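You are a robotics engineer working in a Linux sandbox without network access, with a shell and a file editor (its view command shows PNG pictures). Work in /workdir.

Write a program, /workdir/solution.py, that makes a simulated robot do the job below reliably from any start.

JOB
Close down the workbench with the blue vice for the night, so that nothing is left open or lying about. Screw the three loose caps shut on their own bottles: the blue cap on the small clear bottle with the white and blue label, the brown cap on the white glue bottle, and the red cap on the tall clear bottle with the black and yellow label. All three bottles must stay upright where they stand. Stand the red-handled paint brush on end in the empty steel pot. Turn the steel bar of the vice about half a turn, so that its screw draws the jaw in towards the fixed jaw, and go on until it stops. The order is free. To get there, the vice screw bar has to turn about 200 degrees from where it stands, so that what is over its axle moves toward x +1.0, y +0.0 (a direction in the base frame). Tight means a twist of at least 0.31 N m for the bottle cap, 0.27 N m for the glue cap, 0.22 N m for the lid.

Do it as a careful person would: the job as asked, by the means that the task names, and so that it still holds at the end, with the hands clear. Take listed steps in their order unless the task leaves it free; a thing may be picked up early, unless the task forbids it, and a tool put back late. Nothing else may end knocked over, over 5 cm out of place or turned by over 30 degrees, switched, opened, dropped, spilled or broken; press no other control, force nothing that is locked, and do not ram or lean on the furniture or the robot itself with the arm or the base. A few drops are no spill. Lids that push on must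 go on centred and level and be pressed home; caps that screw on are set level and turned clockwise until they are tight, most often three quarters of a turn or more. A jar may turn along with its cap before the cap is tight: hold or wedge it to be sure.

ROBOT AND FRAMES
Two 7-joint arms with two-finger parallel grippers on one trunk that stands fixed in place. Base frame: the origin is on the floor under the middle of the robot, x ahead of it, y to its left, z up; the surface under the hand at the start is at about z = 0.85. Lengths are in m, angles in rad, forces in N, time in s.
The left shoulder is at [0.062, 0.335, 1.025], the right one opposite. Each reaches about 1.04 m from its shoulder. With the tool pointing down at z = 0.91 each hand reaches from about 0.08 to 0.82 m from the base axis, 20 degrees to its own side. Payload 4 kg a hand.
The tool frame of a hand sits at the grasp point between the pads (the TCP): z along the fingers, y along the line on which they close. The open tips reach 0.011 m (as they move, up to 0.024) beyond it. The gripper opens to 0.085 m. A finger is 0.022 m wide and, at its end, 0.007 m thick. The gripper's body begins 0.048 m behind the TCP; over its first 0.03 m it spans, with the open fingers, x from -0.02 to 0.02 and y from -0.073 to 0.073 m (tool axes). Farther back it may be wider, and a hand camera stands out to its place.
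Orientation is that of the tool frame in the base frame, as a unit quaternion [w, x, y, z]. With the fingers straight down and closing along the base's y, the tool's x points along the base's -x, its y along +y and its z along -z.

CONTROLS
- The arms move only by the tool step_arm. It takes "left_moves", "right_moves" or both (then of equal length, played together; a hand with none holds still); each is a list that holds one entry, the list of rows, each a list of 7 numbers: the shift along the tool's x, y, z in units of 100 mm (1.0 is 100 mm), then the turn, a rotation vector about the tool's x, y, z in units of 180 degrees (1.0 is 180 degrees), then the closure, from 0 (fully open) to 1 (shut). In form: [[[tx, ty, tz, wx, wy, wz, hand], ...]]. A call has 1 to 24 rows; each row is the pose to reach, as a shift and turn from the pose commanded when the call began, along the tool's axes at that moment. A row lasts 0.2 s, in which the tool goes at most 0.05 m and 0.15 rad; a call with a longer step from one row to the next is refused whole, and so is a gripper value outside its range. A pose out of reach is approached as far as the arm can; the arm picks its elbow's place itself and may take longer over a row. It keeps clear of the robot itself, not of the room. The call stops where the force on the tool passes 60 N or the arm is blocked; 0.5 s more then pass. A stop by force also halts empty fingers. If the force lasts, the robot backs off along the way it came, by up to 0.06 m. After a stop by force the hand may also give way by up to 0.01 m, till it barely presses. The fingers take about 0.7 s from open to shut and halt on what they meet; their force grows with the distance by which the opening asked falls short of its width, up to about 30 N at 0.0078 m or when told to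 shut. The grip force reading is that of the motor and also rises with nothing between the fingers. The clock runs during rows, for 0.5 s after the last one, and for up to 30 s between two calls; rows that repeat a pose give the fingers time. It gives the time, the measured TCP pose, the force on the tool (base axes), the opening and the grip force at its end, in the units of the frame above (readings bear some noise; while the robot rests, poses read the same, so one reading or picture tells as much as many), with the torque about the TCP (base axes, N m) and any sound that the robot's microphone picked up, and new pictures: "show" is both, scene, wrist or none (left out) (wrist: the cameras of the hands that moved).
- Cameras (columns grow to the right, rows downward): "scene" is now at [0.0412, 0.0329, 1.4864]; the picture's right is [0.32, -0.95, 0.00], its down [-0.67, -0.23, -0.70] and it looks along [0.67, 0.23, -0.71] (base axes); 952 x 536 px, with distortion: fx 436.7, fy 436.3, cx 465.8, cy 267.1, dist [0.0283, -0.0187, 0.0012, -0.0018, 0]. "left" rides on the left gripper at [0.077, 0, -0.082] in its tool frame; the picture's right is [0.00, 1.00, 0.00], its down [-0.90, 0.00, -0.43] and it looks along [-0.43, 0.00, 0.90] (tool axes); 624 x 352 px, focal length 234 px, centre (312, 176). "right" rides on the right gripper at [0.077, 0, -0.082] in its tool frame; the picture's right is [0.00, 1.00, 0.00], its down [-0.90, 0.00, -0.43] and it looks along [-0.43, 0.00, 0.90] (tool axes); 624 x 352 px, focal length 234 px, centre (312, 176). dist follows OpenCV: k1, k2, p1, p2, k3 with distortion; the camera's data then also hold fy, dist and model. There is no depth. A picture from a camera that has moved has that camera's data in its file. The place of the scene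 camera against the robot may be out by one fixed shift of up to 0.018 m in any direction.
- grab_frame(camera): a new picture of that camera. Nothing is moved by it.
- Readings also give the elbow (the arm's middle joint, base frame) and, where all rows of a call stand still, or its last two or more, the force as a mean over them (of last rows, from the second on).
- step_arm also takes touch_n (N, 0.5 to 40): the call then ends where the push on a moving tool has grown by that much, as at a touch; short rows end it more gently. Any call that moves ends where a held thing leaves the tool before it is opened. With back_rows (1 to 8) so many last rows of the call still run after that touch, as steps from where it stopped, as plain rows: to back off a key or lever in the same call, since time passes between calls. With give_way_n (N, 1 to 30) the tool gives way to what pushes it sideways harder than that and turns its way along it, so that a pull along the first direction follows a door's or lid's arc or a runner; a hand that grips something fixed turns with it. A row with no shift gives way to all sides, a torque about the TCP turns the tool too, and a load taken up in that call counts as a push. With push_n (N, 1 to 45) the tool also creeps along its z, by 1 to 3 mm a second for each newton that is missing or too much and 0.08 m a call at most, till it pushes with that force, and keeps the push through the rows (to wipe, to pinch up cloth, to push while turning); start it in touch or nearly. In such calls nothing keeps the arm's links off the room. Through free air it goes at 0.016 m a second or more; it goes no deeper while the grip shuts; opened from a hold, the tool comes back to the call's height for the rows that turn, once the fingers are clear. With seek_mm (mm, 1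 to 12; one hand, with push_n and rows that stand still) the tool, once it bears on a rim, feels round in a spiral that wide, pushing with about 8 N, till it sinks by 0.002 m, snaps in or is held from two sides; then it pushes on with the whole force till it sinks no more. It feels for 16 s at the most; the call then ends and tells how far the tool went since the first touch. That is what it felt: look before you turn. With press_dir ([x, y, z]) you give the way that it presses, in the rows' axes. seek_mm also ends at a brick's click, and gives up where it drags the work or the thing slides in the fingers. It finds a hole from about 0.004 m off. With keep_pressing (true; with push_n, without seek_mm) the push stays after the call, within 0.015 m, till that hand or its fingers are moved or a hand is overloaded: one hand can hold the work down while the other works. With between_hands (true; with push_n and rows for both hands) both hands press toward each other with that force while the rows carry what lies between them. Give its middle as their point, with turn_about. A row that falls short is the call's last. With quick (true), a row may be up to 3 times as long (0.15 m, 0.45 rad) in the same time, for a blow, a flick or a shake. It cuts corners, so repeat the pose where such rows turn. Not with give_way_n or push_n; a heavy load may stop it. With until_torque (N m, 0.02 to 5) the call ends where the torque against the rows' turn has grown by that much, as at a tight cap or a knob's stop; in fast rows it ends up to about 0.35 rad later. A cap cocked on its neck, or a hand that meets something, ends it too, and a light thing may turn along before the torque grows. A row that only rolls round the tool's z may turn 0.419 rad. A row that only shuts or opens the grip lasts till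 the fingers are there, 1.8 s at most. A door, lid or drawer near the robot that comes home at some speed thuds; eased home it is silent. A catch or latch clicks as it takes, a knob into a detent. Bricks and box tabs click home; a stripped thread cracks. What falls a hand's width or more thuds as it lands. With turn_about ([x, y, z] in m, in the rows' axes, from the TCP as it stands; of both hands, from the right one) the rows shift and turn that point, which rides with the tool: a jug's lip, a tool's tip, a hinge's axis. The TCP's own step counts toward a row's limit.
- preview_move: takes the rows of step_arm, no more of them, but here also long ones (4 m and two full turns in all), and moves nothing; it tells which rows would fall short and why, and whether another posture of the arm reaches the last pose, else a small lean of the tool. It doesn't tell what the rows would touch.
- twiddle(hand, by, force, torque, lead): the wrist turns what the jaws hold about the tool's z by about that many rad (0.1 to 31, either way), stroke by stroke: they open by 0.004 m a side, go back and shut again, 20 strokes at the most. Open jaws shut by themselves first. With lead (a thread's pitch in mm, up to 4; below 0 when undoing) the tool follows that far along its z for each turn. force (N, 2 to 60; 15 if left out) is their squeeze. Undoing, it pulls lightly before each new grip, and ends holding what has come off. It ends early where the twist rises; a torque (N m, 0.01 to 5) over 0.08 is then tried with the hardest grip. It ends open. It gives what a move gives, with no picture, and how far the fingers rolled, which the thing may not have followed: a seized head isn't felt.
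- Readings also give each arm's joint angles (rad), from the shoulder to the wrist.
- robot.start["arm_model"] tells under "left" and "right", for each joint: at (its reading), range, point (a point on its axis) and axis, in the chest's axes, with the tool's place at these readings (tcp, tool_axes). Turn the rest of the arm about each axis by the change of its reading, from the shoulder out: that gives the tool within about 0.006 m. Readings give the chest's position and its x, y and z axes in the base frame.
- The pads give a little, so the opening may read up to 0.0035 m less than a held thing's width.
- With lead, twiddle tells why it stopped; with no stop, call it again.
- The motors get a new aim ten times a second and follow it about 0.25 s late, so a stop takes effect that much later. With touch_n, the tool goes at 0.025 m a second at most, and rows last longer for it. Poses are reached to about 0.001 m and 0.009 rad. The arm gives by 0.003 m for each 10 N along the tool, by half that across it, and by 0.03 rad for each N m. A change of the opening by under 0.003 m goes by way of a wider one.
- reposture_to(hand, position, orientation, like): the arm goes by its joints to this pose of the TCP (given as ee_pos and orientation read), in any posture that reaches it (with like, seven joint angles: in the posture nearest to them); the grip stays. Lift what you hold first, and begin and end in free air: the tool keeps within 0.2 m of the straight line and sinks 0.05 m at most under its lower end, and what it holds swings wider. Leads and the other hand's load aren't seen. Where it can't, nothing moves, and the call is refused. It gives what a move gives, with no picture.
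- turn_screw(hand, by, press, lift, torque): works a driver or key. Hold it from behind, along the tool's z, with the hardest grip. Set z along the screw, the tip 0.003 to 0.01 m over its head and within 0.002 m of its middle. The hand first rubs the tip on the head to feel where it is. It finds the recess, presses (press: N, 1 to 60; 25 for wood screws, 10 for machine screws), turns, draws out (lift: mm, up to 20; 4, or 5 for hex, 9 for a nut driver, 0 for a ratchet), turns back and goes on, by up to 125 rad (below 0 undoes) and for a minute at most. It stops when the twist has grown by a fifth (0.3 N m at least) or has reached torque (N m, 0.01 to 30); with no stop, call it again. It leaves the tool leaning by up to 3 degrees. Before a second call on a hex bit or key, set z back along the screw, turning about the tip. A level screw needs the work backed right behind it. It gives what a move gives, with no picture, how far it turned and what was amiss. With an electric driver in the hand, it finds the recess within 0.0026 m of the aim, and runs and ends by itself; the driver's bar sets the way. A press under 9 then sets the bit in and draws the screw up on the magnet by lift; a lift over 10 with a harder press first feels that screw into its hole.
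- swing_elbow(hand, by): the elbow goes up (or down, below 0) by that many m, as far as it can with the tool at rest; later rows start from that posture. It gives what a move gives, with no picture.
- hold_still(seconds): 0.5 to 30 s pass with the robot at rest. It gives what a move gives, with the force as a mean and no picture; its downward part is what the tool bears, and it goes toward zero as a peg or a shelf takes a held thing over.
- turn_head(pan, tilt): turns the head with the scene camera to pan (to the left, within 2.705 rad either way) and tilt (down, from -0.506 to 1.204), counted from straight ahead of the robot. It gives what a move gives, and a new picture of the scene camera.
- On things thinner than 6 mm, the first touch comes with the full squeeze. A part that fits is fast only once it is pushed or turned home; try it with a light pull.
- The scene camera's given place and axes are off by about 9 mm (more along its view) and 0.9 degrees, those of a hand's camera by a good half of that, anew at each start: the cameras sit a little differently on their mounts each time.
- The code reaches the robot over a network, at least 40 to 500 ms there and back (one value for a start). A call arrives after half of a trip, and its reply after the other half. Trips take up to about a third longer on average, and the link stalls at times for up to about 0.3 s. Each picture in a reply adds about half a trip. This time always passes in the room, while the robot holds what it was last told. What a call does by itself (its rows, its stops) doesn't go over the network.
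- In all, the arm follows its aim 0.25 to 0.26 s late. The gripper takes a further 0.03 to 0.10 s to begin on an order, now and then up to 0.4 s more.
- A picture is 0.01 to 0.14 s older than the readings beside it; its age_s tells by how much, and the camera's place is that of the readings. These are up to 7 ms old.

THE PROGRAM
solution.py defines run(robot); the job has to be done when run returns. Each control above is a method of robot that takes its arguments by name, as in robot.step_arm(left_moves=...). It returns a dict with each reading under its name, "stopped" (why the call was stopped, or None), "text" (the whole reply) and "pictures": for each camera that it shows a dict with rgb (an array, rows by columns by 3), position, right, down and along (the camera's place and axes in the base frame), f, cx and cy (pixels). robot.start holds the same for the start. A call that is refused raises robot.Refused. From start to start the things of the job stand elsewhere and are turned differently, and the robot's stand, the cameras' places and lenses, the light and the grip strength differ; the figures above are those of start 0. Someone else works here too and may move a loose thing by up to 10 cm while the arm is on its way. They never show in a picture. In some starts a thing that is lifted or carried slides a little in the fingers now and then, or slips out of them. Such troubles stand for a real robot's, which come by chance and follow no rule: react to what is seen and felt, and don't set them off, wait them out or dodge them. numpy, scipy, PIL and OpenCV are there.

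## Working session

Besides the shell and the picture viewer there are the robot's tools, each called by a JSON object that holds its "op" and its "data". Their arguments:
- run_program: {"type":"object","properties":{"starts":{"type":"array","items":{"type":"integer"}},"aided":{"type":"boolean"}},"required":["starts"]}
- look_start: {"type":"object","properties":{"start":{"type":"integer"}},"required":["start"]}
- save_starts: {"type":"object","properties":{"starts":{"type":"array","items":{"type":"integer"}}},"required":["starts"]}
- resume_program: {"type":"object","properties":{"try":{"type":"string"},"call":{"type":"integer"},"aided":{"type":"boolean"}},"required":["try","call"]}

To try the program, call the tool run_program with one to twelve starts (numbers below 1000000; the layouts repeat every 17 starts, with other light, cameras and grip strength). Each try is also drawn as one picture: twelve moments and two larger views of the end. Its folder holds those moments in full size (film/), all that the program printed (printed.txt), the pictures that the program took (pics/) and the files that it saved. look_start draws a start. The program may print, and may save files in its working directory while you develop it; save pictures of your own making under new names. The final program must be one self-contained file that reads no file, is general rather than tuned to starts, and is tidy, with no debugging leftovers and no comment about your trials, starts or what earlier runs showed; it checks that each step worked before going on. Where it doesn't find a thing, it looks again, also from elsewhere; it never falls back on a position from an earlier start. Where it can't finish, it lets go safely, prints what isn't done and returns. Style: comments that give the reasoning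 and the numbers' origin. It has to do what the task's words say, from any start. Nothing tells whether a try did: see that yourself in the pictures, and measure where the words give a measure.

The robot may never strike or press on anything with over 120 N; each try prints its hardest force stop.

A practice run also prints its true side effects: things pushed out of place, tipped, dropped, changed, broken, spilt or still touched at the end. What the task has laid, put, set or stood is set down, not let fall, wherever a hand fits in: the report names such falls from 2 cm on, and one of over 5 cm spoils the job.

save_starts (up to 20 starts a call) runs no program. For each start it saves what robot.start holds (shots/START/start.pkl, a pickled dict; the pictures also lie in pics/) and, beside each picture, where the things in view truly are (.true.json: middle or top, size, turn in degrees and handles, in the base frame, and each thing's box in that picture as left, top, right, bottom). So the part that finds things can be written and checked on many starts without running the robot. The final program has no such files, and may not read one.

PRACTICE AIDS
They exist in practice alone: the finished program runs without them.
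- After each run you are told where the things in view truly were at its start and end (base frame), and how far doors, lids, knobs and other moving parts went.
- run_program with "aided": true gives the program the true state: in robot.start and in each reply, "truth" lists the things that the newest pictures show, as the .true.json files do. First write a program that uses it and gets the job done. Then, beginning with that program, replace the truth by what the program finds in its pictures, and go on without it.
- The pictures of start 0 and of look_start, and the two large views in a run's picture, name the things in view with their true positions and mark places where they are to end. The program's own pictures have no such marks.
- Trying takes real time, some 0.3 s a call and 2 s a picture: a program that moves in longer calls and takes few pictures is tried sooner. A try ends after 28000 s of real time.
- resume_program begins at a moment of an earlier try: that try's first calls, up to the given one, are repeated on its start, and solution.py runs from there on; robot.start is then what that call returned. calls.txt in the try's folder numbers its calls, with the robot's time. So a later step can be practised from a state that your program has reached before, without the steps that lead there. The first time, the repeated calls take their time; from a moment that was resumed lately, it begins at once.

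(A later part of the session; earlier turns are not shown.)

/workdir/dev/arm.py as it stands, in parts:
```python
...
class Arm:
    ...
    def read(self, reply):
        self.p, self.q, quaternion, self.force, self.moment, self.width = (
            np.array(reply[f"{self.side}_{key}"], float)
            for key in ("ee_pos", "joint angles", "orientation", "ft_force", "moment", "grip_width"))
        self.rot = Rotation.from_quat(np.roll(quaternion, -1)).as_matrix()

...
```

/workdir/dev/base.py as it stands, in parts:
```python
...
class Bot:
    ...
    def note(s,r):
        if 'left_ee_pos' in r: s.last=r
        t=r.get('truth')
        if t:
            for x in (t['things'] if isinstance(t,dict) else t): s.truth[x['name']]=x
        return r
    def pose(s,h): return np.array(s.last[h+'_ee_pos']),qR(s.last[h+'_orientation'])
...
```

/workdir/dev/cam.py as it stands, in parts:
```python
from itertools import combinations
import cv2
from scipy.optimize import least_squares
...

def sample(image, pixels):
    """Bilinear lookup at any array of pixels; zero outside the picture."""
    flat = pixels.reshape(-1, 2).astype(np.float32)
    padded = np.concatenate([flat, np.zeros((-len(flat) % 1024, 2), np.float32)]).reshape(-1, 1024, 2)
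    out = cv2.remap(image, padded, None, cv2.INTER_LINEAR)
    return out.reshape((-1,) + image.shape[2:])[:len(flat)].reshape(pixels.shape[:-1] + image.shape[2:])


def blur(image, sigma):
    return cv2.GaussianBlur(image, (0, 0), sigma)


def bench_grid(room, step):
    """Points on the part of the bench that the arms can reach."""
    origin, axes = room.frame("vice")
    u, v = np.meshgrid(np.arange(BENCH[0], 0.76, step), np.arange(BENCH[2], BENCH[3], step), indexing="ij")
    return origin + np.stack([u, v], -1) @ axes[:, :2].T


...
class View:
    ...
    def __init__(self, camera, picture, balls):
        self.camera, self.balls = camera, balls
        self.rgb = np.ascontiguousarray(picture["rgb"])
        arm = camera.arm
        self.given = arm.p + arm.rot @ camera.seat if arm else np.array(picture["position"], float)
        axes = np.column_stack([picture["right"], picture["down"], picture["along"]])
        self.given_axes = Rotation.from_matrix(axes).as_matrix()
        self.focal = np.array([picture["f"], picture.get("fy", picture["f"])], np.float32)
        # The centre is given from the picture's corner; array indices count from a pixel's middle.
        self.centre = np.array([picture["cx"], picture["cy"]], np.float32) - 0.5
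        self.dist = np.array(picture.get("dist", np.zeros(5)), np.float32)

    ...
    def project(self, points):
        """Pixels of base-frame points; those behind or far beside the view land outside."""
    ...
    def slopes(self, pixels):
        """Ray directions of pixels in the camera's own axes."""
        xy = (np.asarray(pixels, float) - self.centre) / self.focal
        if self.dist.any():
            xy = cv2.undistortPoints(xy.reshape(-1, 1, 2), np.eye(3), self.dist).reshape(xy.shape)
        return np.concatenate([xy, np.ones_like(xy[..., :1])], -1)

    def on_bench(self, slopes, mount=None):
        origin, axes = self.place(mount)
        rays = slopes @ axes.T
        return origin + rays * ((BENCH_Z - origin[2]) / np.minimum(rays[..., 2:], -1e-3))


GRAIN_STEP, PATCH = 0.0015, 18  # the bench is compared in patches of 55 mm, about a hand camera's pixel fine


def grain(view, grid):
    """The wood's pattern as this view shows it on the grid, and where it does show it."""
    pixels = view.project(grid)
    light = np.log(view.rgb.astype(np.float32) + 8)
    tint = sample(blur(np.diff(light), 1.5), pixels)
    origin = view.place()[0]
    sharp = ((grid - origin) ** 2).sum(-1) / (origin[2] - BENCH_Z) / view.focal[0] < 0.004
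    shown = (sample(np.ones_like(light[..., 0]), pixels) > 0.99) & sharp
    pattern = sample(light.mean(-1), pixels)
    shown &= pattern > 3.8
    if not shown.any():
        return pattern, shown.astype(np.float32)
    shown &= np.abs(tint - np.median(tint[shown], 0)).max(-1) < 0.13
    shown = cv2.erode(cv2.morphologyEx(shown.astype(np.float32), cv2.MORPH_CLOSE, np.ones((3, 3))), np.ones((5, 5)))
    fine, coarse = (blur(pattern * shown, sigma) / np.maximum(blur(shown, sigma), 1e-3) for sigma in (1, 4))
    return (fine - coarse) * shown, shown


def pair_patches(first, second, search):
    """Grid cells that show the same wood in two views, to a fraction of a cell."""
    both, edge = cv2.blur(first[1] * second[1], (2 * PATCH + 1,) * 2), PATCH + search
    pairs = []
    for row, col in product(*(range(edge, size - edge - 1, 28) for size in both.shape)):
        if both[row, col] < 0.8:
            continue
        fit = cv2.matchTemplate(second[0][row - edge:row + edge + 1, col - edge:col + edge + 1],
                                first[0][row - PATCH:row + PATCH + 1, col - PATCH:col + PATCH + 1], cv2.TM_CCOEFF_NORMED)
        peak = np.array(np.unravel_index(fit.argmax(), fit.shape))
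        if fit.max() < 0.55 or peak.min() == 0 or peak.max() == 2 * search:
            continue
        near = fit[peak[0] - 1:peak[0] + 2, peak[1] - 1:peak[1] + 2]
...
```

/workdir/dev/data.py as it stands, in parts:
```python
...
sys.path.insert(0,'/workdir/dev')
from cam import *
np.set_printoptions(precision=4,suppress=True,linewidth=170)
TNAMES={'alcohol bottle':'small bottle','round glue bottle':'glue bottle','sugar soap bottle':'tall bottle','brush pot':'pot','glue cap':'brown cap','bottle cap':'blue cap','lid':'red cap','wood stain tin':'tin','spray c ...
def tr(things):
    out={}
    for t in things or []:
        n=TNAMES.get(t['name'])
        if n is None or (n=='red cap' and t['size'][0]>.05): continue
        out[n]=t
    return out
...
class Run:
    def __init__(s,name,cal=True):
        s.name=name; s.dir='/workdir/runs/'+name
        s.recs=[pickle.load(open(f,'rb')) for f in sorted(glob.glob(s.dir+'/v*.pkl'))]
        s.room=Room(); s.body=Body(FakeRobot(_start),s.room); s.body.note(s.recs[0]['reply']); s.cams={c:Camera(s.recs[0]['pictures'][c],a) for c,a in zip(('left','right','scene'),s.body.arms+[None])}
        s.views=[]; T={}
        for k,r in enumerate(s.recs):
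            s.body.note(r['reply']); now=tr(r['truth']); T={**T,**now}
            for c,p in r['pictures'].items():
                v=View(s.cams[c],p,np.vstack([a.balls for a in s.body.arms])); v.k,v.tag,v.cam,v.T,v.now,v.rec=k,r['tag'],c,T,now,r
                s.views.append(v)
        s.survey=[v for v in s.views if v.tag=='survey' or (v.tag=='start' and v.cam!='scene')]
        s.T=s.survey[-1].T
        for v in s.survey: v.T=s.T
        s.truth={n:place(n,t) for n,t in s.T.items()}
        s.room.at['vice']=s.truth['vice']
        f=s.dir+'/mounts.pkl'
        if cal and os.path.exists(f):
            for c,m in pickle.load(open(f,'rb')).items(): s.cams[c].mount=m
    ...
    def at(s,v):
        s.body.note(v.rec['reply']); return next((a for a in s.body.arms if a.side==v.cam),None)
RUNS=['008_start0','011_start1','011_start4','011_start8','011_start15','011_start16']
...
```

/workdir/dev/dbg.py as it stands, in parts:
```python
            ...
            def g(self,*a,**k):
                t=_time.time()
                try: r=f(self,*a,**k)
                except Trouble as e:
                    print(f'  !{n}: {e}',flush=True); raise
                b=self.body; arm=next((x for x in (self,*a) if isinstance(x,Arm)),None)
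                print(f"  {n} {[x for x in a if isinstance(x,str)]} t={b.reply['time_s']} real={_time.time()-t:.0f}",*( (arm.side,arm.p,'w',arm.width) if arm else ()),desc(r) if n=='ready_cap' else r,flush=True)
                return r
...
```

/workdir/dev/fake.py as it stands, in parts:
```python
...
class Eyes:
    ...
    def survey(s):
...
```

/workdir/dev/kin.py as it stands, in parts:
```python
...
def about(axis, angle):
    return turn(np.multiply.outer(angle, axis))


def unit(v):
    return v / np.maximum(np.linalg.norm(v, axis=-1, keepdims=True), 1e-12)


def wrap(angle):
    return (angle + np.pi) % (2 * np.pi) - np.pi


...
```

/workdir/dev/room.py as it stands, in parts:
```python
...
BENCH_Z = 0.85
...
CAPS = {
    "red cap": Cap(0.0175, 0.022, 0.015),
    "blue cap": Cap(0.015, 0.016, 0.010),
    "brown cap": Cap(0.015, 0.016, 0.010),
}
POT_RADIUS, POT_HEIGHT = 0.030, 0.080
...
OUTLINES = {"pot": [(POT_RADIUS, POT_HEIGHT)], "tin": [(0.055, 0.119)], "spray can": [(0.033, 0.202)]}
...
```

View /workdir/dev/v.jpg

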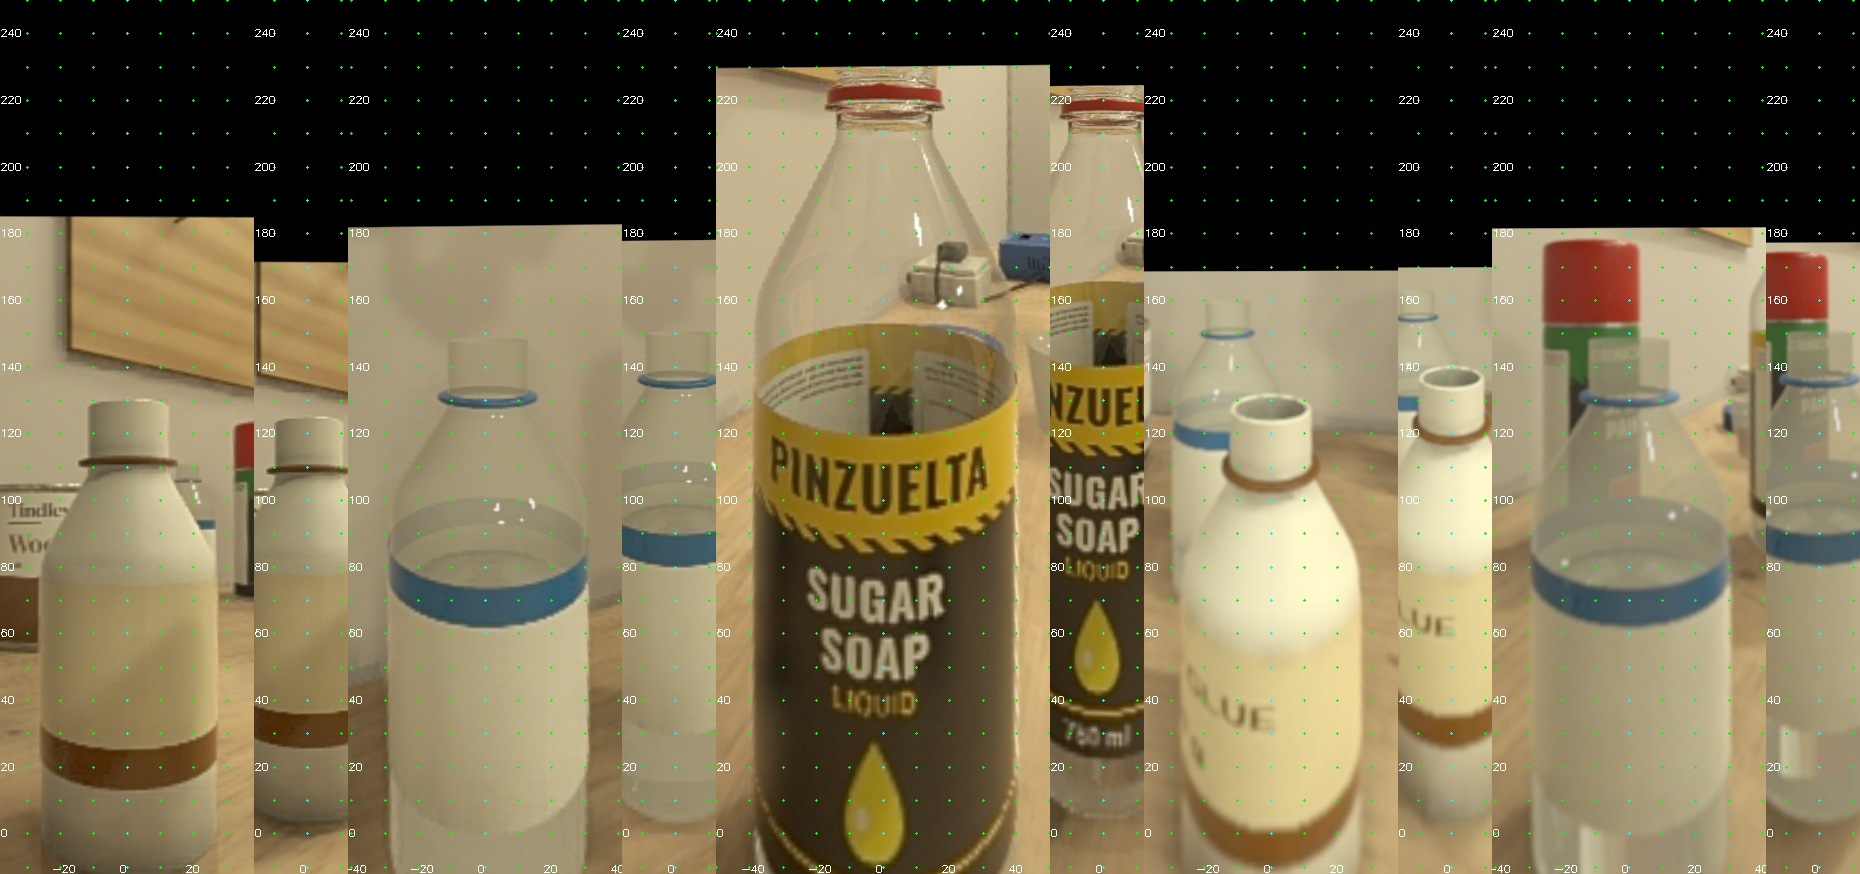

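```bash
cd /workdir/dev; python3 - <<'E'
s=open('cam.py').read()
s=s.replace('''        return origin + rays * ((BENCH_Z - origin[2]) / np.minimum(rays[..., 2:], -1e-3))
''','''        return origin + rays * ((BENCH_Z - origin[2]) / np.minimum(rays[..., 2:], -1e-3))

    def depths(self, balls):
        """How far it is to the nearest of the arms and these balls, for every COARSE-th pixel."""
        origin, axes = self.place()
        if self.rays is None:
            rows, cols = np.mgrid[:self.rgb.shape[0]:COARSE, :self.rgb.shape[1]:COARSE]
            self.rays = unit(self.slopes(np.stack([cols, rows], -1))).astype(np.float32)
        depth = np.full(self.rays.shape[:2], 9.0, np.float32)
        for ball in np.vstack([self.balls, np.reshape(balls, (-1, 4))]):
            centre = ((ball[:3] - origin) @ axes).astype(np.float32)
            distance = np.linalg.norm(centre)
            if centre[2] > 0.4 * distance - ball[3] and distance > ball[3] + 0.012:  # not the camera's own case
                np.minimum(depth, distance, out=depth, where=self.rays @ centre > np.sqrt(distance ** 2 - ball[3] ** 2))
        return depth

    @cached_property
    def colours(self):
        """How much each pixel has of each colour, one map under the other.

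        Colours are measured against the bench's, in logarithms, which takes out light and colour cast.
        Bare wood keeps within 0.06 of zero in both tints; anything grey or white lies near -0.12.
        """
        light = np.log(self.rgb.astype(np.float32) + 8) - self.camera.wood
        bright, warm, yellow = light.mean(-1), light[..., 0] - light[..., 1], light[..., 1] - light[..., 2]
        tinted = np.maximum(yellow, 0)
        maps = dict(red=ramp(warm - 0.8 * tinted, 0.05, 0.45),
                    brown=ramp(warm + 0.4 * yellow, 0.06, 0.3) * ramp(warm - 0.8 * yellow, 0.45, 0.25) * ramp(warm, 0.04, 0.12),
                    blue=ramp(-warm - yellow, 0.28, 0.8),
                    yellow=ramp(yellow - 2 * np.abs(warm), 0.15, 0.55),
                    green=ramp(np.minimum(-warm, yellow), 0.0, 0.3),
                    pale=ramp(-warm - yellow, 0.03, 0.19) * ramp(-warm - yellow, 0.7, 0.4) * ramp(bright, -0.9, -0.6),
                    dark=ramp(bright, -0.4, -1.0) * ramp(np.maximum(np.abs(warm), np.abs(yellow)), 0.45, 0.25),
                    bright=ramp(bright, -1.8, 0.7))
        return np.vstack([blur(maps[colour], 0.7) for colour in COLOURS]).astype(np.float32)
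''')
s=s.replace('''        self.camera, self.balls = camera, balls
''','''        self.camera, self.balls, self.rays = camera, balls, None
''')
s=s.replace('''def bench_grid(''','''def ramp(value, low, high):
    return np.clip((value - low) / (high - low), 0, 1)


def bench_grid(''')
s=s.replace('''from itertools import combinations
''','''from functools import cached_property
from itertools import combinations
''')
s=s.replace('''

def sample(''','''
COLOURS = ("red", "brown", "blue", "yellow", "green", "pale", "dark", "bright")
COARSE = 3  # what hides what is worked out for every third pixel


def sample(''')
open('cam.py','w').write(s)
s=open('data.py').read()
s=s.replace('''        f=s.dir+'/mounts.pkl'
''','''        g=bench_grid(s.room,.01)
        for c,cam in s.cams.items():
            L=np.concatenate([sample(np.log(v.rgb.astype(np.float32)+8),v.project(g)).reshape(-1,3) for v in s.survey if v.cam==c]); cam.wood=np.median(L[L[:,1]>3.9],0)
        f=s.dir+'/mounts.pkl'
''')
s=s.replace("from cam import *","from find import *")
open('data.py','w').write(s)
E
cat > find.py <<'E'
from cam import *

# ------------------------------------------------------------------ how the things look

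# A thing is described by probes on its outlines and on the edges of its colours. A probe asks how much
# more of its colour there is a little inside than a little outside. It is a row of: its point, the way
# inwards, how far in it may go, the normals of the two faces that meet there, colour and weight.
# It counts when exactly one of these faces is turned to the camera. Round things have their x axis
# turned to the camera.


def probes(colour, points, inward, depth, face=Z, other=0 * Z, weight=1.0):
    columns = [np.broadcast_to(part, np.shape(points)) for part in (points, inward, face, other)]
    extras = np.broadcast_to([depth, COLOURS.index(colour), weight], np.shape(points))
    return np.hstack(columns + [extras]).astype(np.float32)


def circle(count, span=np.pi):
    return about(Z, span * (2 * np.arange(count) + 1 - count) / count)[:, :, 0]


def sides(colour, radii, heights, weight=1.0):
    """The left and right outline; from the usual distances the line of sight grazes at about 83 degrees."""
    out = np.repeat(about(Z, [1.45, -1.45])[:, :, 0], len(heights), 0)
    points = out * np.resize(radii, len(out))[:, None] + np.outer(np.tile(heights, 2), Z)
    return probes(colour, points, -out, 0.5 * np.min(radii), X, weight=weight)


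def hem(colour, radius, z, inward, weight=1.0):
    """The near half of a level edge on a round wall; the colour reaches inward (up, or down if negative) from it."""
    out = circle(7, 1.3)
    return probes(colour, radius * out + z * Z, np.sign(inward) * Z, abs(inward) / 2, out, weight=weight)


def band(colour, radius, low, high, weight=1.0):
    heights = np.linspace(low, high, int((high - low) / 0.02) + 3)[1:-1]
    return np.vstack([hem(colour, radius, low, high - low, weight), hem(colour, radius, high, low - high, weight),
                      sides(colour, radius, heights, weight)])


def drum(colour, radius, low, high, weight=1.0):
    """A cylinder of one colour all over."""
    out, depth = circle(16), min(radius, high - low) / 2
    rims = [probes(colour, radius * out + z * Z, -out - face, depth, face, out, weight) for z, face in ((high, Z), (low, -Z))]
    return np.vstack(rims + [sides(colour, radius, np.linspace(low, high, 4)[1:-1], weight)])


def disc(colour, radius, z, weight=1.0, count=12):
    out = circle(count)
    return probes(colour, radius * out + z * Z, -out, radius / 2, weight=weight)


def ring(colour, radius, z, thick, span=np.pi, weight=1.0):
    """A thin hoop, probed from both sides along the way that is across it in the picture."""
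    out = circle(int(4.5 * span), span)
    across = out - np.outer(out[:, 0], Z)
    return np.vstack([probes(colour, radius * out + z * Z + 0.4 * thick * way, -way, 0.4 * thick, X, weight=weight)
                      for way in (across, -across)])


def outline(colour, corners, z, depth, step=0.012, weight=1.0):
    """Level edges from corner to corner, with the colour on their left."""
    rows = []
    for a, b in zip(corners, corners[1:]):
        a, b = np.append(a, z), np.append(b, z)
        count = int(np.linalg.norm(b - a) / step) + 1
        points = a + np.outer((np.arange(count) + 0.5) / count, b - a)
        rows.append(probes(colour, points, np.cross(Z, unit(b - a)), depth, weight=weight))
    return np.vstack(rows)


def block(colour, box, step=0.03):
    """The twelve edges of a box."""
    ends, rows = np.reshape(box, (3, 2)), []
    for k, first, second in product(range(3), (0, 1), (0, 1)):
        i, j = (k + 1) % 3, (k + 2) % 3
        count = int(np.ptp(ends[k]) / step) + 1
        points = np.outer(ends[k, 0] + np.ptp(ends[k]) * (np.arange(count) + 0.5) / count, np.eye(3)[k])
        points[:, i], points[:, j] = ends[i, first], ends[j, second]
        face, other = (2 * first - 1) * np.eye(3)[i], (2 * second - 1) * np.eye(3)[j]
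        rows.append(probes(colour, points, -face - other, 0.007, face, other, min(np.ptp(ends[k]) / count / 0.02, 1)))
    return np.vstack(rows)


def moved(rows, by):
    return rows + np.append(by, np.zeros(12)).astype(np.float32)


def mirrored(half):
    """Corners of an outline that is the same on both sides of the x axis, from those on its right."""
    return half + [(x, -y) for x, y in half[::-1]]


Look = namedtuple("Look", "rows round")
HANDLE = [(-0.0785, -0.001), (-0.075, -0.0062), (-0.068, -0.0095), (-0.058, -0.01), (-0.04, -0.0083),
          (-0.022, -0.0065), (-0.012, -0.0095), (0.0, -0.014), (0.012, -0.016)]
LOOKS = {name: Look(np.vstack(parts), name not in ("vice", "brush")) for name, parts in {
    "vice": [block("blue", (-0.085, 0.085, 0.070, 0.198, 0.0, 0.013)),
             block("blue", (-0.071, 0.071, 0.050, 0.103, 0.1, 0.124)),
             block("blue", (-0.037, 0.037, 0.018, 0.190, 0.028, 0.076))]
            + [moved(disc("dark", 0.009, 0.0, count=4), (u, 0.129, 0)) for u in (0.17, 0.29, 0.41, 0.53, 0.65)],  # dog holes
    "spray can": [drum("red", 0.0315, 0.146, 0.2), band("green", 0.0315, 0.114, 0.145)],
    "tin": [drum("pale", 0.054, 0.05, 0.118), disc("brown", 0.016, 0.118)],
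    "tall bottle": [band("yellow", 0.038, 0.113, 0.14), band("dark", 0.038, 0.0225, 0.112, 0.6),
                    ring("red", 0.0162, 0.2205, 0.004)],
    "small bottle": [band("blue", 0.029, 0.08, 0.0895), sides("pale", 0.029, (0.035, 0.047, 0.059, 0.071)),
                     ring("blue", 0.0137, 0.1305, 0.0025)],
    "glue bottle": [band("brown", 0.026, 0.0255, 0.036), hem("pale", 0.026, 0.078, 0.02),
                    sides("pale", (0.026, 0.026, 0.0235, 0.019, 0.012), (0.015, 0.083, 0.092, 0.101, 0.12)),
                    ring("brown", 0.0135, 0.111, 0.0025, 2.0), disc("dark", 0.0102, 0.1285, 0.6)],
    "pot": [disc("dark", 0.0275, POT_HEIGHT, count=20)],
    "brush": [outline("red", mirrored(HANDLE), 0.007, 0.004),
              outline("dark", mirrored([(0.039, 0.0), (0.039, -0.0175), (0.076, -0.0175), (0.076, -0.001)]), 0.007, 0.008)],
    **{name: [drum(name.split()[0], cap.radius, 0.0, cap.height)] for name, cap in CAPS.items()},
}.items()}


def occluders(room, but):
    """All known things but one, roughly, as balls."""
    balls = []
    for name, place in room.at.items():
        low = 0.0
        for radius, top in OUTLINES.get(name, []) if name != but else []:
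            heights = np.linspace(low + min(0.4 * radius, top / 2), top - min(0.6 * radius, top / 2), int((top - low) / radius) + 2)
            balls += [(*place[:2], BENCH_Z + z, radius) for z in heights]
            low = top
    if "vice" in room.at and but not in ("vice", "bar"):
        origin, axes = room.frame("vice")
        shape = [(0, 0.06, 0.06, 0.05), (0, 0.1, 0.07, 0.05), (0, 0.155, 0.04, 0.05)]
        shape += [(u, 0.076, 0.11, 0.027) for u in (-0.055, -0.02, 0.02, 0.055)]
        balls += [(*origin + axes @ ball[:3], ball[3]) for ball in shape]
    return balls


class Match:
    """How well a thing at given poses fits some pictures: 1 if every probe in sight sees full contrast."""

    def __init__(self, look, views, balls=()):
        self.look, self.views = look, [(view, view.depths(balls)) for view in views]

    def tally(self, origin, axes, reach):
        """For a stack of poses, the contrast and the weight of what is in sight, in whole views."""
        point, inward, face, other, extras = np.split(self.look.rows, 5, axis=1)
        depth, colour, weight = extras.T
        contrast, seen = np.zeros(len(origin)), np.zeros(len(origin))
        for view, depths in self.views:
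            eye = view.place()[0] - origin
            frame = np.broadcast_to(axes, (len(origin), 3, 3))
            if self.look.round:
                across = unit(np.cross(frame[:, :, 2], eye))
                frame = np.stack([np.cross(across, frame[:, :, 2]), across, frame[:, :, 2]], -1)
            eye = np.einsum("ki,kij->kj", eye, frame).astype(np.float32)
            count = weight * ((eye @ face.T > (point * face).sum(-1)) != (eye @ other.T > (point * other).sum(-1)))
            whole = np.maximum(count.sum(-1), 1)
            distance = np.linalg.norm(eye[:, None] - point, axis=-1)
            offset = np.maximum(reach, 1.1 * distance / view.focal[0])[..., None]  # never under a pixel
            local = np.stack([point + np.minimum(offset, depth[:, None]) * inward, point - offset * inward])
            pixels = view.project(origin[:, None] + local @ np.swapaxes(frame, -1, -2))
            count = count * (sample(depths, pixels / COARSE, cv2.INTER_NEAREST) > distance).all(0)
            pixels[..., 1] += colour * len(view.rgb)
            inside, outside = sample(view.colours, pixels)
            contrast += (count * (inside - outside)).sum(-1) / whole
            seen += count.sum(-1) / whole
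        return contrast, seen

    def score(self, origin, axes, reach):
        """A glimpse of a few probes proves little, so a quarter of a view counts against every pose."""
        parts = [self.tally(origin[k:k + 2000], axes if axes.ndim == 2 else axes[k:k + 2000], reach)
                 for k in range(0, len(origin), 2000)]
        contrast, seen = np.hstack(parts)
        return contrast / (seen + 0.25)


def climb(score, x, scales, first, last):
    """Improves each row of x by steps that halve from first to last (in metres, times scales)."""
    moves = np.array(list(product((0, -1, 1), repeat=len(scales)))) * scales
    step = first
    while True:
        for _ in range(4):
            tries = x[:, None] + step * moves
            worth = score(tries.reshape(-1, len(scales)), step).reshape(tries.shape[:2])
            x = tries[np.arange(len(x)), worth.argmax(1)]
            if not worth.argmax(1).any():
                break
        step /= 2
        if step < last:
            return x, worth.max(1)


def standing(places):
    """Poses of things on the bench at places (x, y) or (x, y, yaw)."""
    origin = np.column_stack([places[:, :2], np.full(len(places), BENCH_Z)])
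    return origin, about(Z, places[:, 2]) if places.shape[1] > 2 else np.eye(3)


def search(match, places, step, last=0.0002, pose=standing):
    """The best fit that can be reached from places, which lie step apart; gives it and its score."""
    def score(x, reach):
        return match.score(*pose(x), reach)

    scales = (1.0, 1.0, 12.0)[:places.shape[1]]  # a turn is felt at about 80 mm from the middle
    worth, starts = score(places, step), []
    for _ in range(6):
        starts.append(places[worth.argmax()])
        worth[np.linalg.norm(wrap(places - starts[-1]) / scales, axis=-1) < 2.5 * step] = -1
    found, worth = climb(score, np.array(starts), scales, step / 2, step / 4)
    found, worth = climb(score, found[[worth.argmax()]], scales, step / 8, last)
    return found[0], float(score(found, 0.0015)[0])
E
python3 - <<'E'
s=open('/workdir/dev/cam.py').read()
s=s.replace('def sample(image, pixels):\n    """Bilinear lookup','def sample(image, pixels, method=cv2.INTER_LINEAR):\n    """Lookup').replace('None, cv2.INTER_LINEAR)','None, method)')
open('/workdir/dev/cam.py','w').write(s)
E
cat > t_f1.py <<'E'
from data import *
for n in sys.argv[1:] or RUNS:
    R=Run(n); o,A=R.room.frame('vice'); T=dict(R.truth); T.setdefault('tin',(o+A@[.07,.574,0])[:2]); T.setdefault('spray can',(o+A@[.37,.594,0])[:2])
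    out=[]
    for name,look in LOOKS.items():
        t=time.time(); m=Match(look,R.survey,occluders(R.room,name))
        if name=='vice': P=T['vice']+np.array([[.01,-.012,.05]]); step=.012
        elif name=='brush':
            step=.008; g=bench_grid(R.room,step).reshape(-1,3); red=sum(sample(v.colours[:len(v.rgb)],v.project(g+.008*Z)) for v in R.survey); g=g[red>1.]
            P=np.array([(*p[:2],a) for p in g for a in np.arange(48)*np.pi/24])
        else: step=.006; P=bench_grid(R.room,step).reshape(-1,3)[:,:2]
        x,s=search(m,P,step); R.room.at[name]=x
        # runner-up away from the truth
        far=P[np.linalg.norm(P[:,:2]-T[name][:2],axis=1)>.03]; s2=search(m,far,step)[1] if len(far) else 0
        print(f'{n} {name:13} s {s:.2f} next {s2:.2f} err {(wrap(x-T[name])*1000).round(1)} seen {m.tally(*standing(x[None]),0)[1][0]:.1f} {time.time()-t:.1f}s',flush=True)
E
(OMP_NUM_THREADS=1 python3 t_f1.py 008_start0 011_start1 011_start4 > /tmp/a.txt 2>&1 &  OMP_NUM_THREADS=1 python3 t_f1.py 011_start8 011_start15 011_start16 > /tmp/b.txt 2>&1; wait); cat /tmp/a.txt /tmp/b.txt | sort -k2,3 -s
```

```text
008_start0 blue cap      s 0.69 next 0.48 err [0.9 0.1] seen 10.0 2.1s
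011_start1 blue cap      s 0.73 next 0.53 err [ 0.6 -0.2] seen 10.9 1.7s
011_start4 blue cap      s 0.75 next 0.51 err [ 0.9 -0.6] seen 11.0 1.8s
011_start8 blue cap      s 0.69 next 0.43 err [0.1 0.3] seen 10.5 2.1s
011_start15 blue cap      s 0.71 next 0.48 err [-0.2  0.9] seen 9.4 1.7s
011_start16 blue cap      s 0.70 next 0.47 err [ 1.2 -0.3] seen 9.7 2.0s
008_start0 brown cap     s 0.65 next 0.65 err [-118.5  280.9] seen 1.9 2.1s
011_start1 brown cap     s 0.64 next 0.63 err [-0.5  0.1] seen 10.8 1.7s
011_start4 brown cap     s 0.65 next 0.65 err [-85.5 283.9] seen 1.0 2.2s
011_start8 brown cap     s 0.68 next 0.68 err [210.5 192.8] seen 1.2 2.1s
011_start15 brown cap     s 0.69 next 0.63 err [-1.   1.2] seen 9.0 1.7s
011_start16 brown cap     s 0.69 next 0.69 err [-133.   276.9] seen 1.3 2.3s
008_start0 brush         s 0.46 next 0.26 err [0.9 1.5 3. ] seen 8.6 1.4s
011_start1 brush         s 0.42 next 0.25 err [ 0.7  0.9 -1.9] seen 9.6 1.1s
011_start4 brush         s 0.39 next 0.25 err [ 0.9 -0.5  3.3] seen 9.8 1.5s
011_start8 brush         s 0.40 next 0.30 err [ 0.4  2.4 -1.6] seen 8.0 2.1s
011_start15 brush         s 0.44 next 0.26 err [-0.2 -0.7 -1.4] seen 9.0 1.1s
011_start16 brush         s 0.33 next 0.26 err [ -0.3  -2.6 -10.6] seen 8.6 1.5s
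008_start0 glue bottle   s 0.17 next 0.12 err [ 0.4 -0.5] seen 4.7 3.2s
011_start1 glue bottle   s 0.23 next 0.13 err [ 0.7 -0.7] seen 10.0 2.8s
011_start4 glue bottle   s 0.19 next 0.15 err [ 0.2 -0.7] seen 5.6 3.0s
011_start8 glue bottle   s 0.18 next 0.11 err [0.2 0.5] seen 7.8 3.4s
011_start15 glue bottle   s 0.19 next 0.12 err [-0.6  0.4] seen 6.3 2.8s
011_start16 glue bottle   s 0.23 next 0.15 err [ 0.1 -0.1] seen 9.0 2.9s
008_start0 pot           s 0.49 next 0.21 err [0.7 0.8] seen 9.0 1.0s
011_start1 pot           s 0.56 next 0.30 err [ 0.9 -0.5] seen 7.1 1.0s
011_start4 pot           s 0.60 next 0.27 err [ 0.8 -1.3] seen 9.3 1.0s
011_start8 pot           s 0.54 next 0.18 err [0.5 0.1] seen 6.9 1.1s
011_start15 pot           s 0.57 next 0.16 err [-0.4  0.3] seen 8.8 1.0s
011_start16 pot           s 0.59 next 0.19 err [ 0.1 -0.2] seen 10.1 1.0s
008_start0 red cap       s 0.64 next 0.21 err [ 0.5 -0.2] seen 9.6 2.1s
011_start1 red cap       s 0.67 next 0.18 err [ 0.6 -0.5] seen 11.0 1.7s
011_start4 red cap       s 0.66 next 0.19 err [ 0.9 -0.6] seen 10.7 1.8s
011_start8 red cap       s 0.72 next 0.26 err [ 1.2 -0.6] seen 10.6 2.1s
011_start15 red cap       s 0.74 next 0.18 err [-0.2  1. ] seen 10.0 1.8s
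011_start16 red cap       s 0.70 next 0.17 err [0.3 0.1] seen 10.4 1.9s
008_start0 small bottle  s 0.33 next 0.17 err [0.9 0.2] seen 8.0 2.8s
011_start1 small bottle  s 0.33 next 0.08 err [ 0.9 -0.5] seen 8.0 2.6s
011_start4 small bottle  s 0.33 next 0.17 err [ 1.1 -0.4] seen 6.3 2.5s
011_start8 small bottle  s 0.21 next 0.10 err [ 0.5 -0.3] seen 7.4 2.9s
011_start15 small bottle  s 0.33 next 0.08 err [-0.1  0.9] seen 8.0 2.5s
011_start16 small bottle  s 0.28 next 0.08 err [0.2 0.2] seen 8.6 2.5s
008_start0 spray can     s 0.54 next 0.45 err [-0.5 -1.2] seen 6.0 3.1s
011_start1 spray can     s 0.59 next 0.28 err [-0.2 -2.3] seen 5.2 2.7s
011_start4 spray can     s 0.62 next 0.59 err [-0.5 -2.3] seen 5.8 2.6s
011_start8 spray can     s 0.60 next 0.53 err [-1.   0.2] seen 6.6 3.0s
011_start15 spray can     s 0.58 next 0.29 err [-0.9 -1.1] seen 5.6 2.8s
011_start16 spray can     s 0.56 next 0.28 err [-1.  -1.1] seen 6.1 2.6s
008_start0 tall bottle   s 0.22 next 0.05 err [-0.6  0.4] seen 6.2 4.0s
011_start1 tall bottle   s 0.19 next 0.05 err [-0.2 -0.8] seen 6.2 4.0s
011_start4 tall bottle   s 0.25 next 0.07 err [-0.7 -1.3] seen 6.1 3.3s
011_start8 tall bottle   s 0.21 next 0.07 err [-0.3  0.3] seen 7.0 3.7s
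011_start15 tall bottle   s 0.27 next 0.08 err [-1.3  0. ] seen 6.1 3.9s
011_start16 tall bottle   s 0.24 next 0.07 err [-1.3  0.2] seen 7.7 3.3s
008_start0 tin           s 0.50 next 0.10 err [ 0.2 -0.5] seen 6.4 2.5s
011_start1 tin           s 0.45 next 0.11 err [ 1.  -1.2] seen 5.8 2.7s
011_start4 tin           s 0.46 next 0.10 err [ 1.  -0.8] seen 5.3 2.3s
011_start8 tin           s 0.49 next 0.12 err [0.1 0. ] seen 8.2 2.5s
011_start15 tin           s 0.47 next 0.10 err [-0.4  0.2] seen 6.1 2.7s
011_start16 tin           s 0.50 next 0.09 err [-0.  -1.2] seen 6.5 2.3s
008_start0 vice          s 0.29 next 0.00 err [ 0.2 -1.1  0.5] seen 7.5 0.5s
011_start1 vice          s 0.33 next 0.00 err [ 0.2 -1.5  0.5] seen 7.4 0.4s
011_start4 vice          s 0.32 next 0.00 err [-0.5 -1.5  0.5] seen 7.1 0.4s
011_start8 vice          s 0.31 next 0.00 err [-0.5 -0.8  0.5] seen 7.5 0.5s
011_start15 vice          s 0.31 next 0.00 err [-0.1 -1.1  5. ] seen 7.3 0.4s
011_start16 vice          s 0.34 next 0.00 err [ 0.6 -1.5  5. ] seen 7.4 0.3s
```

```bash
cd /workdir/dev; cat > t_f2.py <<'E'
from data import *
G={'glue bottle':dict(lo=hem("brown",.026,.0255,.01),hi=hem("brown",.026,.036,-.01),bs=sides("brown",.026,[.031]),ph=hem("pale",.026,.078,.02),bh=hem("bright",.026,.078,.02),foot=sides("pale",.026,[.012,.02]),fh=hem("pale",.025,.002,.02),sh=sides("pale",(.026,.0235,.019),(.083,.092,.101)),shb=sides("bright",(.026,.0235,.019),(.083,.092,.101)),neck=sides("pale",.012,[.12]),ring=ring("brown",.0135,.111,.0025,2.),ringb=ring("bright",.0135,.111,.0025,2.),op=disc("dark",.0102,.1285),opb=disc("bright",.0102,.1285),lob=hem("bright",.026,.0255,.01),hib=hem("bright",.026,.036,-.01)),
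'small bottle':dict(lo=hem("blue",.029,.08,.01),hi=hem("blue",.029,.0895,-.01),bs=sides("blue",.029,[.085]),ps=sides("pale",.029,(.035,.047,.059,.071)),foot=hem("pale",.028,.002,.02),lab=hem("bright",.029,.03,.02),labp=hem("pale",.029,.03,.02),ring=ring("blue",.0137,.1305,.0025),ringb=ring("bright",.0137,.1305,.0025)),
'tall bottle':dict(yl=hem("yellow",.038,.113,.02),yh=hem("yellow",.038,.14,-.02),ys=sides("yellow",.038,[.12,.133]),dl=hem("dark",.038,.0225,.02),dh=hem("dark",.038,.112,-.02),ds=sides("dark",.038,[.03,.05,.07,.09,.105]),ring=ring("red",.0162,.2205,.004),far=probes("yellow",-.038*circle(7,1.2)+.14*Z,-Z,.005))}
Rs=[Run(n) for n in RUNS]
for name,g in G.items():
    print(name,'      survey(reach 1.5,3)                       close')
    for k,rows in g.items():
        a=[];b=[];c=[]
        for R in Rs:
            m=Match(Look(rows,True),R.survey); P=standing(R.truth[name][None])
            for out,reach in((a,.0015),(b,.0035)): t=m.tally(*P,reach); out.append(t[0][0]/t[1][0])
            for v in R.views:
                if v.tag=='pin '+name and name in v.now:
                    t=Match(Look(rows,True),[v]).tally(*standing(place(name,v.now[name])[None]),.0015); c.append(t[0][0]/t[1][0] if t[1][0]>.3 else np.nan)
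        f=lambda z:' '.join('  .' if np.isnan(x) else f'{x*100:3.0f}' for x in z)
        print(f'  {k:6}',f(a),'|',f(b),'|',f(c))
E
OMP_NUM_THREADS=1 python3 -W ignore t_f2.py
```

```text
glue bottle       survey(reach 1.5,3)                       close
  lo      10  22  11  16   6  19 |  16  27  17  21   9  24 |  17  56  17   0  50  -0  29  85  17   1  30   .   0  53  -0  12  58  17
  hi      10  23  10  19   7  20 |  16  27  17  24  10  26 |  14  83  14   0  32   0  23  88  34   1  44   1   0  59   0   9  63   9
  bs      -1   0  -1   1  -0  -0 |  -0   0  -1  -0  -1  -0 |  -4  70   0   0  -0  -0  -0  65   0   0   3   0  -0  26  -0  -3   0   0
  ph      22  28  17  18  20  20 |  37  37  30  27  33  29 |  27  72  20   1  56   2  34  72  34  10  45   8  13  55  11  28  49  21
  bh       1   2   1   1   2   1 |   2   2   1   1   3   2 |   1   3   1   0   3   0   1   3   2   0   4   2   0   4   1   1   2   3
  foot     4  10  14  20  15  15 |   6  12  15  23  16  21 |   6  10  16   2   8   0   0  58   1  49  11   9  18 -25   7   5 -20   8
  fh      16  17  12  25  13  14 |  23  20  19  33  20  17 |  15  10  14   2  33   2   9  38   8   4  47   .   7  -9   9  11  13  14
  sh      39  46  39  35  45  45 |  61  60  58  49  63  62 |  49  -1  33  50  31  38  70   5  -2  44   9  42  44  -8  33  44  50  48
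  shb      1   3   2  12   4   2 |   0   3   2  14   5   1 |   8  -2  12   7   9  17   4   0   4  15  -8  12   6 -11  13   5   1  19
  neck    42  30  35  23  46  38 |  -5  18  12  12  20  13 |  91  -6  79  42  99  37  89  -0  79  56 -24  48  55  34  80  94  70  54
  ring     9  10  20  14  11  16 |  10  11  21  15  12  17 |  72   5  61  24  71  23  44  48  44  41   6  39   8  20  10  47  39  38
  ringb  -18 -16 -18 -17 -16 -20 | -20 -17 -20 -19 -17 -20 | -39 -14 -35 -23 -31 -20 -29 -25 -27 -33  -9 -30 -12 -21 -14 -31 -25 -27
  op      42  35  19  13  35  38 |  51  45  22  18  39  52 |  34   .  26  44   2  40  44   .  50  36   .  36  18   .  20  26  45  18
  opb    -25 -22 -15 -15 -23 -26 | -27 -25 -15 -16 -21 -28 | -21   . -20 -26 -10 -26 -19   . -25 -24   . -24 -21   . -23 -29 -25 -15
  lob     -5 -10  -6  -9  -3  -8 |  -7 -11  -6 -11  -5  -9 |  -5 -25  -7   0 -18   0  -9 -33  -8  -0 -24   .  -0 -28  -0  -5 -22  -5
  hib     -6 -11  -6 -11  -5 -10 |  -9 -13 -10 -14  -7 -13 |  -7 -29  -7  -0 -17   0 -10 -37 -12  -1 -26  -3  -1 -30  -1  -5 -24  -6
small bottle       survey(reach 1.5,3)                       close
  lo      29  29  38  22  27  21 |  36  36  46  28  34  26 |  -1  70   0   0  63   0   9  69   3   0  83   0   1  75  -0   0  71   0
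  hi      30  31  41  23  26  21 |  37  38  49  28  32  26 |   0  71  -0  -0  72   0  11  74   3  -0  82  -0   0  75   0   0  68  -0
  bs       2   1   4   1   2   2 |   3   1   4   2   2   2 |   0  12   0   0  13   0   0   3  -0   1  55   0   0  18   0   0   4   0
  ps      68  58  59  47  69  55 |  78  69  66  53  79  67 |  55  75  48  51  57  41  67  39  34  13  18  20  65  85  67  15  47  18
  foot    43  41  57  39  41  30 |  52  48  63  46  48  37 |   5  65   5   3  66   4  16  62   5   2  89   2   3  64   .   2  64   1
  lab      2   3   3   1   4   2 |   3   3   3   1   4   3 |   1   2   0   0  -1   1   2   0  -2   0  -3   0   2   2   0   0  -3  -0
  labp    -1  -1   0 -14  -1   1 |  -1  -1  -0 -17  -1   1 |   5  -3  -1   1  -8   3   2  -0 -17   2 -12   2   9  -1  -4   1 -25   1
  ring    27  28  21  13  25  28 |  35  34  26  15  33  35 |  55  23  53  59   5  57  53   6  53  57   6  56  38  22  36  53  31  47
  ringb   -4  -4  -7  -7  -2  -6 |  -4  -4  -7  -7  -2  -6 |  -7  -7  -7  -3  -1  -2  -7  -7  -7  -5  -8  -5  -4  -5  -2  -3 -13  -4
tall bottle       survey(reach 1.5,3)                       close
  yl      15   7  16   7  27  19 |  20  12  23   9  35  25 |   0  32   0   0  58   0   0   7   0   0  40   0   0  27   0
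  yh      31  30  32  32  38  26 |  40  39  42  42  51  34 |   0  70   0   0  72   0   0  60   0   0  82   0   0  82   0
  ys       4  14  13   8  11  12 |   6  15  17  11  14  13 |   0  33   .   0  33   0   0  75   0   0  50   0   0  11   0
  dl      34  28  33  30  26  27 |  38  31  36  33  30  31 |   0   .   0  -0  44  -0  -0  49  -0   0   .   0   0  76   0
  dh      21   9  19  11  28  25 |  26  12  25  14  32  32 |   0  12   0   0  54   0   0  17   0   0  27   0   0  16   0
  ds      18  14  15   6  -2  17 |  20  15  18   5  -2  20 |  -2  10  -2   0  47   0  -0  67   0   0   7   0   0  13   0
  ring    24  21  26  30  33  24 |  25  22  27  31  35  25 |  -0   2   1  -4  24  -2   2   .   1   1  13   1  -1   7  -1
  far     16  21  25  20  25  19 |  18  24  30  23  28  19 |  -0   .  -0   0  47   0   0  79   0   0  83   0   0   .  -0
```

```bash
cd /workdir/dev; python3 - <<'E'
s=open('cam.py').read()
s=s.replace('"dark", "bright")','"dark", "dim")').replace('bright=ramp(bright, -1.8, 0.7))','dim=ramp(bright, 0.6, -0.9))')
open('cam.py','w').write(s)
s=open('find.py').read()
old=s[s.index("            eye = np.einsum("):s.index("            pixels = view.project(origin")]
new='''            eye = np.einsum("ki,kij->kj", eye, frame).astype(np.float32)
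            distance = np.linalg.norm(eye, axis=-1, keepdims=True)
            # A probe that points along the line of sight is foreshortened: it reaches farther and counts less.
            squat = np.sqrt(np.maximum((inward ** 2).sum(-1) - (eye @ inward.T / distance) ** 2, 0.1))
            count = (eye @ face.T > (point * face).sum(-1)) != (eye @ other.T > (point * other).sum(-1))
            count = count * weight * np.minimum(squat, 1)
            whole = np.maximum(count.sum(-1), 1)
            offset = (np.maximum(reach, 1.3 * distance / view.focal[0]) / squat)[..., None]  # never under a pixel
            local = np.stack([point + np.minimum(offset, depth[:, None]) * inward, point - offset * inward])
'''
s=s.replace(old,new)
s=s.replace("cv2.INTER_NEAREST) > distance).all(0)","cv2.INTER_NEAREST)\n                             > np.linalg.norm(eye[:, None] - point, axis=-1)).all(0)")
open('find.py','w').write(s)
s=open('t_f2.py').read()
s=s.replace('"bright"','"dim"')
s=s.replace("fh=hem(","ph2=hem('pale',.026,.026,-.02),fh=hem(")
open('t_f2.py','w').write(s)
s=open('data.py').read()
s=s.replace("            s.body.note(r['reply']); now","""            s.body.note(r['reply'])
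            for a,h in zip(s.body.arms,r['holds']):
                a.load=()
                t=tr(r['truth']).get(h)
                if t and h in CAPS and t['foot_top_z'][0]>.86: a.load=[(*(np.array(t['centre'])-a.p)@a.rot,CAPS[h].radius+.003)]
            now""").replace("now=tr(r['truth']); T","now=tr(r['truth']); T")
open('data.py','w').write(s)
E
OMP_NUM_THREADS=1 python3 -W ignore t_f2.py
```

```text
glue bottle       survey(reach 1.5,3)                       close
  lo      19  32  20  25  12  29 |  20  33  21  26  13  30 |  35  60  39   0  68  -0  56  87  46   3  30   .  -0  53  -0  26  73  30
  hi      20  32  20  25  12  30 |  21  33  21  26  12  31 |  37  84  38   0  54   0  53  89  62   4  44   .   0  59   0  27  78  31
  bs      -1   0  -1   1  -1  -0 |  -0   0  -1  -0  -1  -0 |  -4  71   0   0  -0  -0  -0  65   0   0   3   0  -0  26  -0  -3   0   0
  ph      59  56  50  43  52  46 |  68  59  56  48  61  51 |  65  74  45   3  80   8  66  76  65  36  45  18  47  55  37  69  62  58
  bh      -4  -7  -4  -7  -6  -5 |  -5  -7  -4  -8  -8  -6 |  -3  -5  -5  -0  -8  -2  -4  -6  -6  -1  -7 -11  -3  -7  -3  -6  -4 -13
  foot     5  11  15  22  16  17 |   6  12  15  23  17  21 |   6  10  17   4   8   1   0  58   1  60  11  15  23 -25   8   6 -20   8
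  ph2     37  38  31  46  34  26 |  39  39  32  48  37  26 |  41  60  50  -7  55  -5  36  72  42   5  84   .  22  82  31  37  40  40
  fh      35  30  29  46  33  28 |  41  31  34  51  38  31 |  40  10  40   7  49   7  23  42  21  10  47   .  25  -9  28  31  20  37
  sh      51  57  50  42  57  57 |  61  61  58  49  64  63 |  53  -1  37  56  31  46  76   5  -2  52   9  48  52  -8  39  49  50  51
  shb     -1  -6  -5 -22  -9  -3 |  -0  -6  -5 -24  -8  -3 | -14   3 -18 -13 -15 -29  -7  -0  -6 -18  13 -13 -12  18 -25 -10  -2 -29
  neck    25  24  23  16  34  21 |  -6  18  11  10  20  12 |  90  -6  74  27  99   4  92  -0  85  33 -25  26  46  34  71  97  70  54
  ring    10  11  20  15  11  17 |  10  11  21  15  12  17 |  72   4  61  25  71  24  44  46  44  41   6  39   9  20  11  47  38  39
  ringb   27  24  28  29  25  29 |  28  24  29  30  26  28 |  51  15  48  36  50  31  34  26  31  43   8  38  22  25  25  48  30  42
  op      50  44  22  17  39  48 |  51  46  21  19  38  52 |  30   .  24  48   2  46  48   .  55  35   .  39  22   .  25  26  49  16
  opb     45  38  30  25  37  44 |  44  39  29  25  35  44 |  34   .  33  41  19  38  31   .  41  39   .  39  38   .  41  49  44  26
  lob     13  18  10  20   8  15 |  12  18  10  20   8  15 |  19  34  22  -1  40  -1  22  38  22  -1  26   .   1  30   2  16  29  17
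  hib     19  24  20  25  15  23 |  20  24  20  26  15  23 |  28  37  28   1  42   1  28  39  31   7  26   .   3  32   5  22  34  26
small bottle       survey(reach 1.5,3)                       close
  lo      41  41  52  33  40  30 |  43  42  54  34  40  30 |  -1  83   1   0  79   0  23  80   8   0  85  -0   2  86  -0   0  80   0
  hi      41  43  54  32  38  29 |  42  43  56  32  39  29 |   1  82  -1   0  81   0  28  85   9  -0  84  -0   0  85   0   0  78  -0
  bs       2   1   4   2   2   2 |   3   1   4   2   2   2 |   0  12   0   0  13   0   0   3  -0   1  56   1   0  18   0   0   4   0
  ps      77  68  66  54  76  63 |  80  71  67  55  80  67 |  68  75  62  63  57  58  80  39  42  21  19  27  78  85  78  23  48  27
  foot    70  67  79  65  67  53 |  74  70  80  67  69  56 |  23  79  14   9  81  18  50  76  25   6  91   7  15  79   .   5  77   3
  lab    -10 -11  -7  -3 -12  -8 | -11 -11  -8  -3 -13  -8 |  -9  -5  -2  -3   2  -4 -11  -1  10  -0   5  -0 -12  -5   .   0   5   0
  labp     2   1   0 -24   2   4 |   2   1   0 -24   3   4 |  23  -4  -0   6 -11  10  10  -1 -52   8 -11  10  36  -1   .   5 -29   5
  ring    31  32  24  14  29  32 |  33  33  25  14  31  34 |  60  21  58  65   4  63  57   5  56  66   5  66  44  21  42  62  29  56
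  ringb    6   7  12  11   5  11 |   6   7  12  12   5  11 |  11  11  12   4   4   4  12  10  12   8  12   8   7   9   5   5  18   6
tall bottle       survey(reach 1.5,3)                       close
  yl      28  19  38  15  50  43 |  29  20  40  15  51  45 |   .  35   .   .  70   .   .  12   .   .  46   .   .  31   .
  yh      47  48  56  48  65  48 |  48  48  58  49  66  51 |   .  74   .   .  81   .   .  64   .   .  85   .   .  84   .
  ys       6  16  16  11  15  13 |   7  16  16  12  15  14 |   .  33   .   .  33   .   .  75   .   .  50   .   .  11   .
  dl      44  33  37  39  34  39 |  44  33  37  40  34  40 |   .   .   .   .  58   .   .  64   .   .   .   .   .  76   .
  dh      30  15  34  20  34  40 |  31  16  35  21  34  41 |   .  16   .   .  74   .   .  20   .   .  34   .   .  19   .
  ds      20  15  19   6  -2  21 |  20  15  20   5  -3  22 |   .  10   .   .  47   .   .  67   .   .   7   .   .  13   .
  ring    25  22  27  30  34  25 |  25  22  27  31  34  25 |   0   2   1   .  20   .   4   .   2   0  10   0   .   7   .
  far     18  26  31  25  28  18 |  18  26  32  25  28  19 |  -0   .  -0   .  53  -0   .  86   .   0  92   0   .   .   .
```

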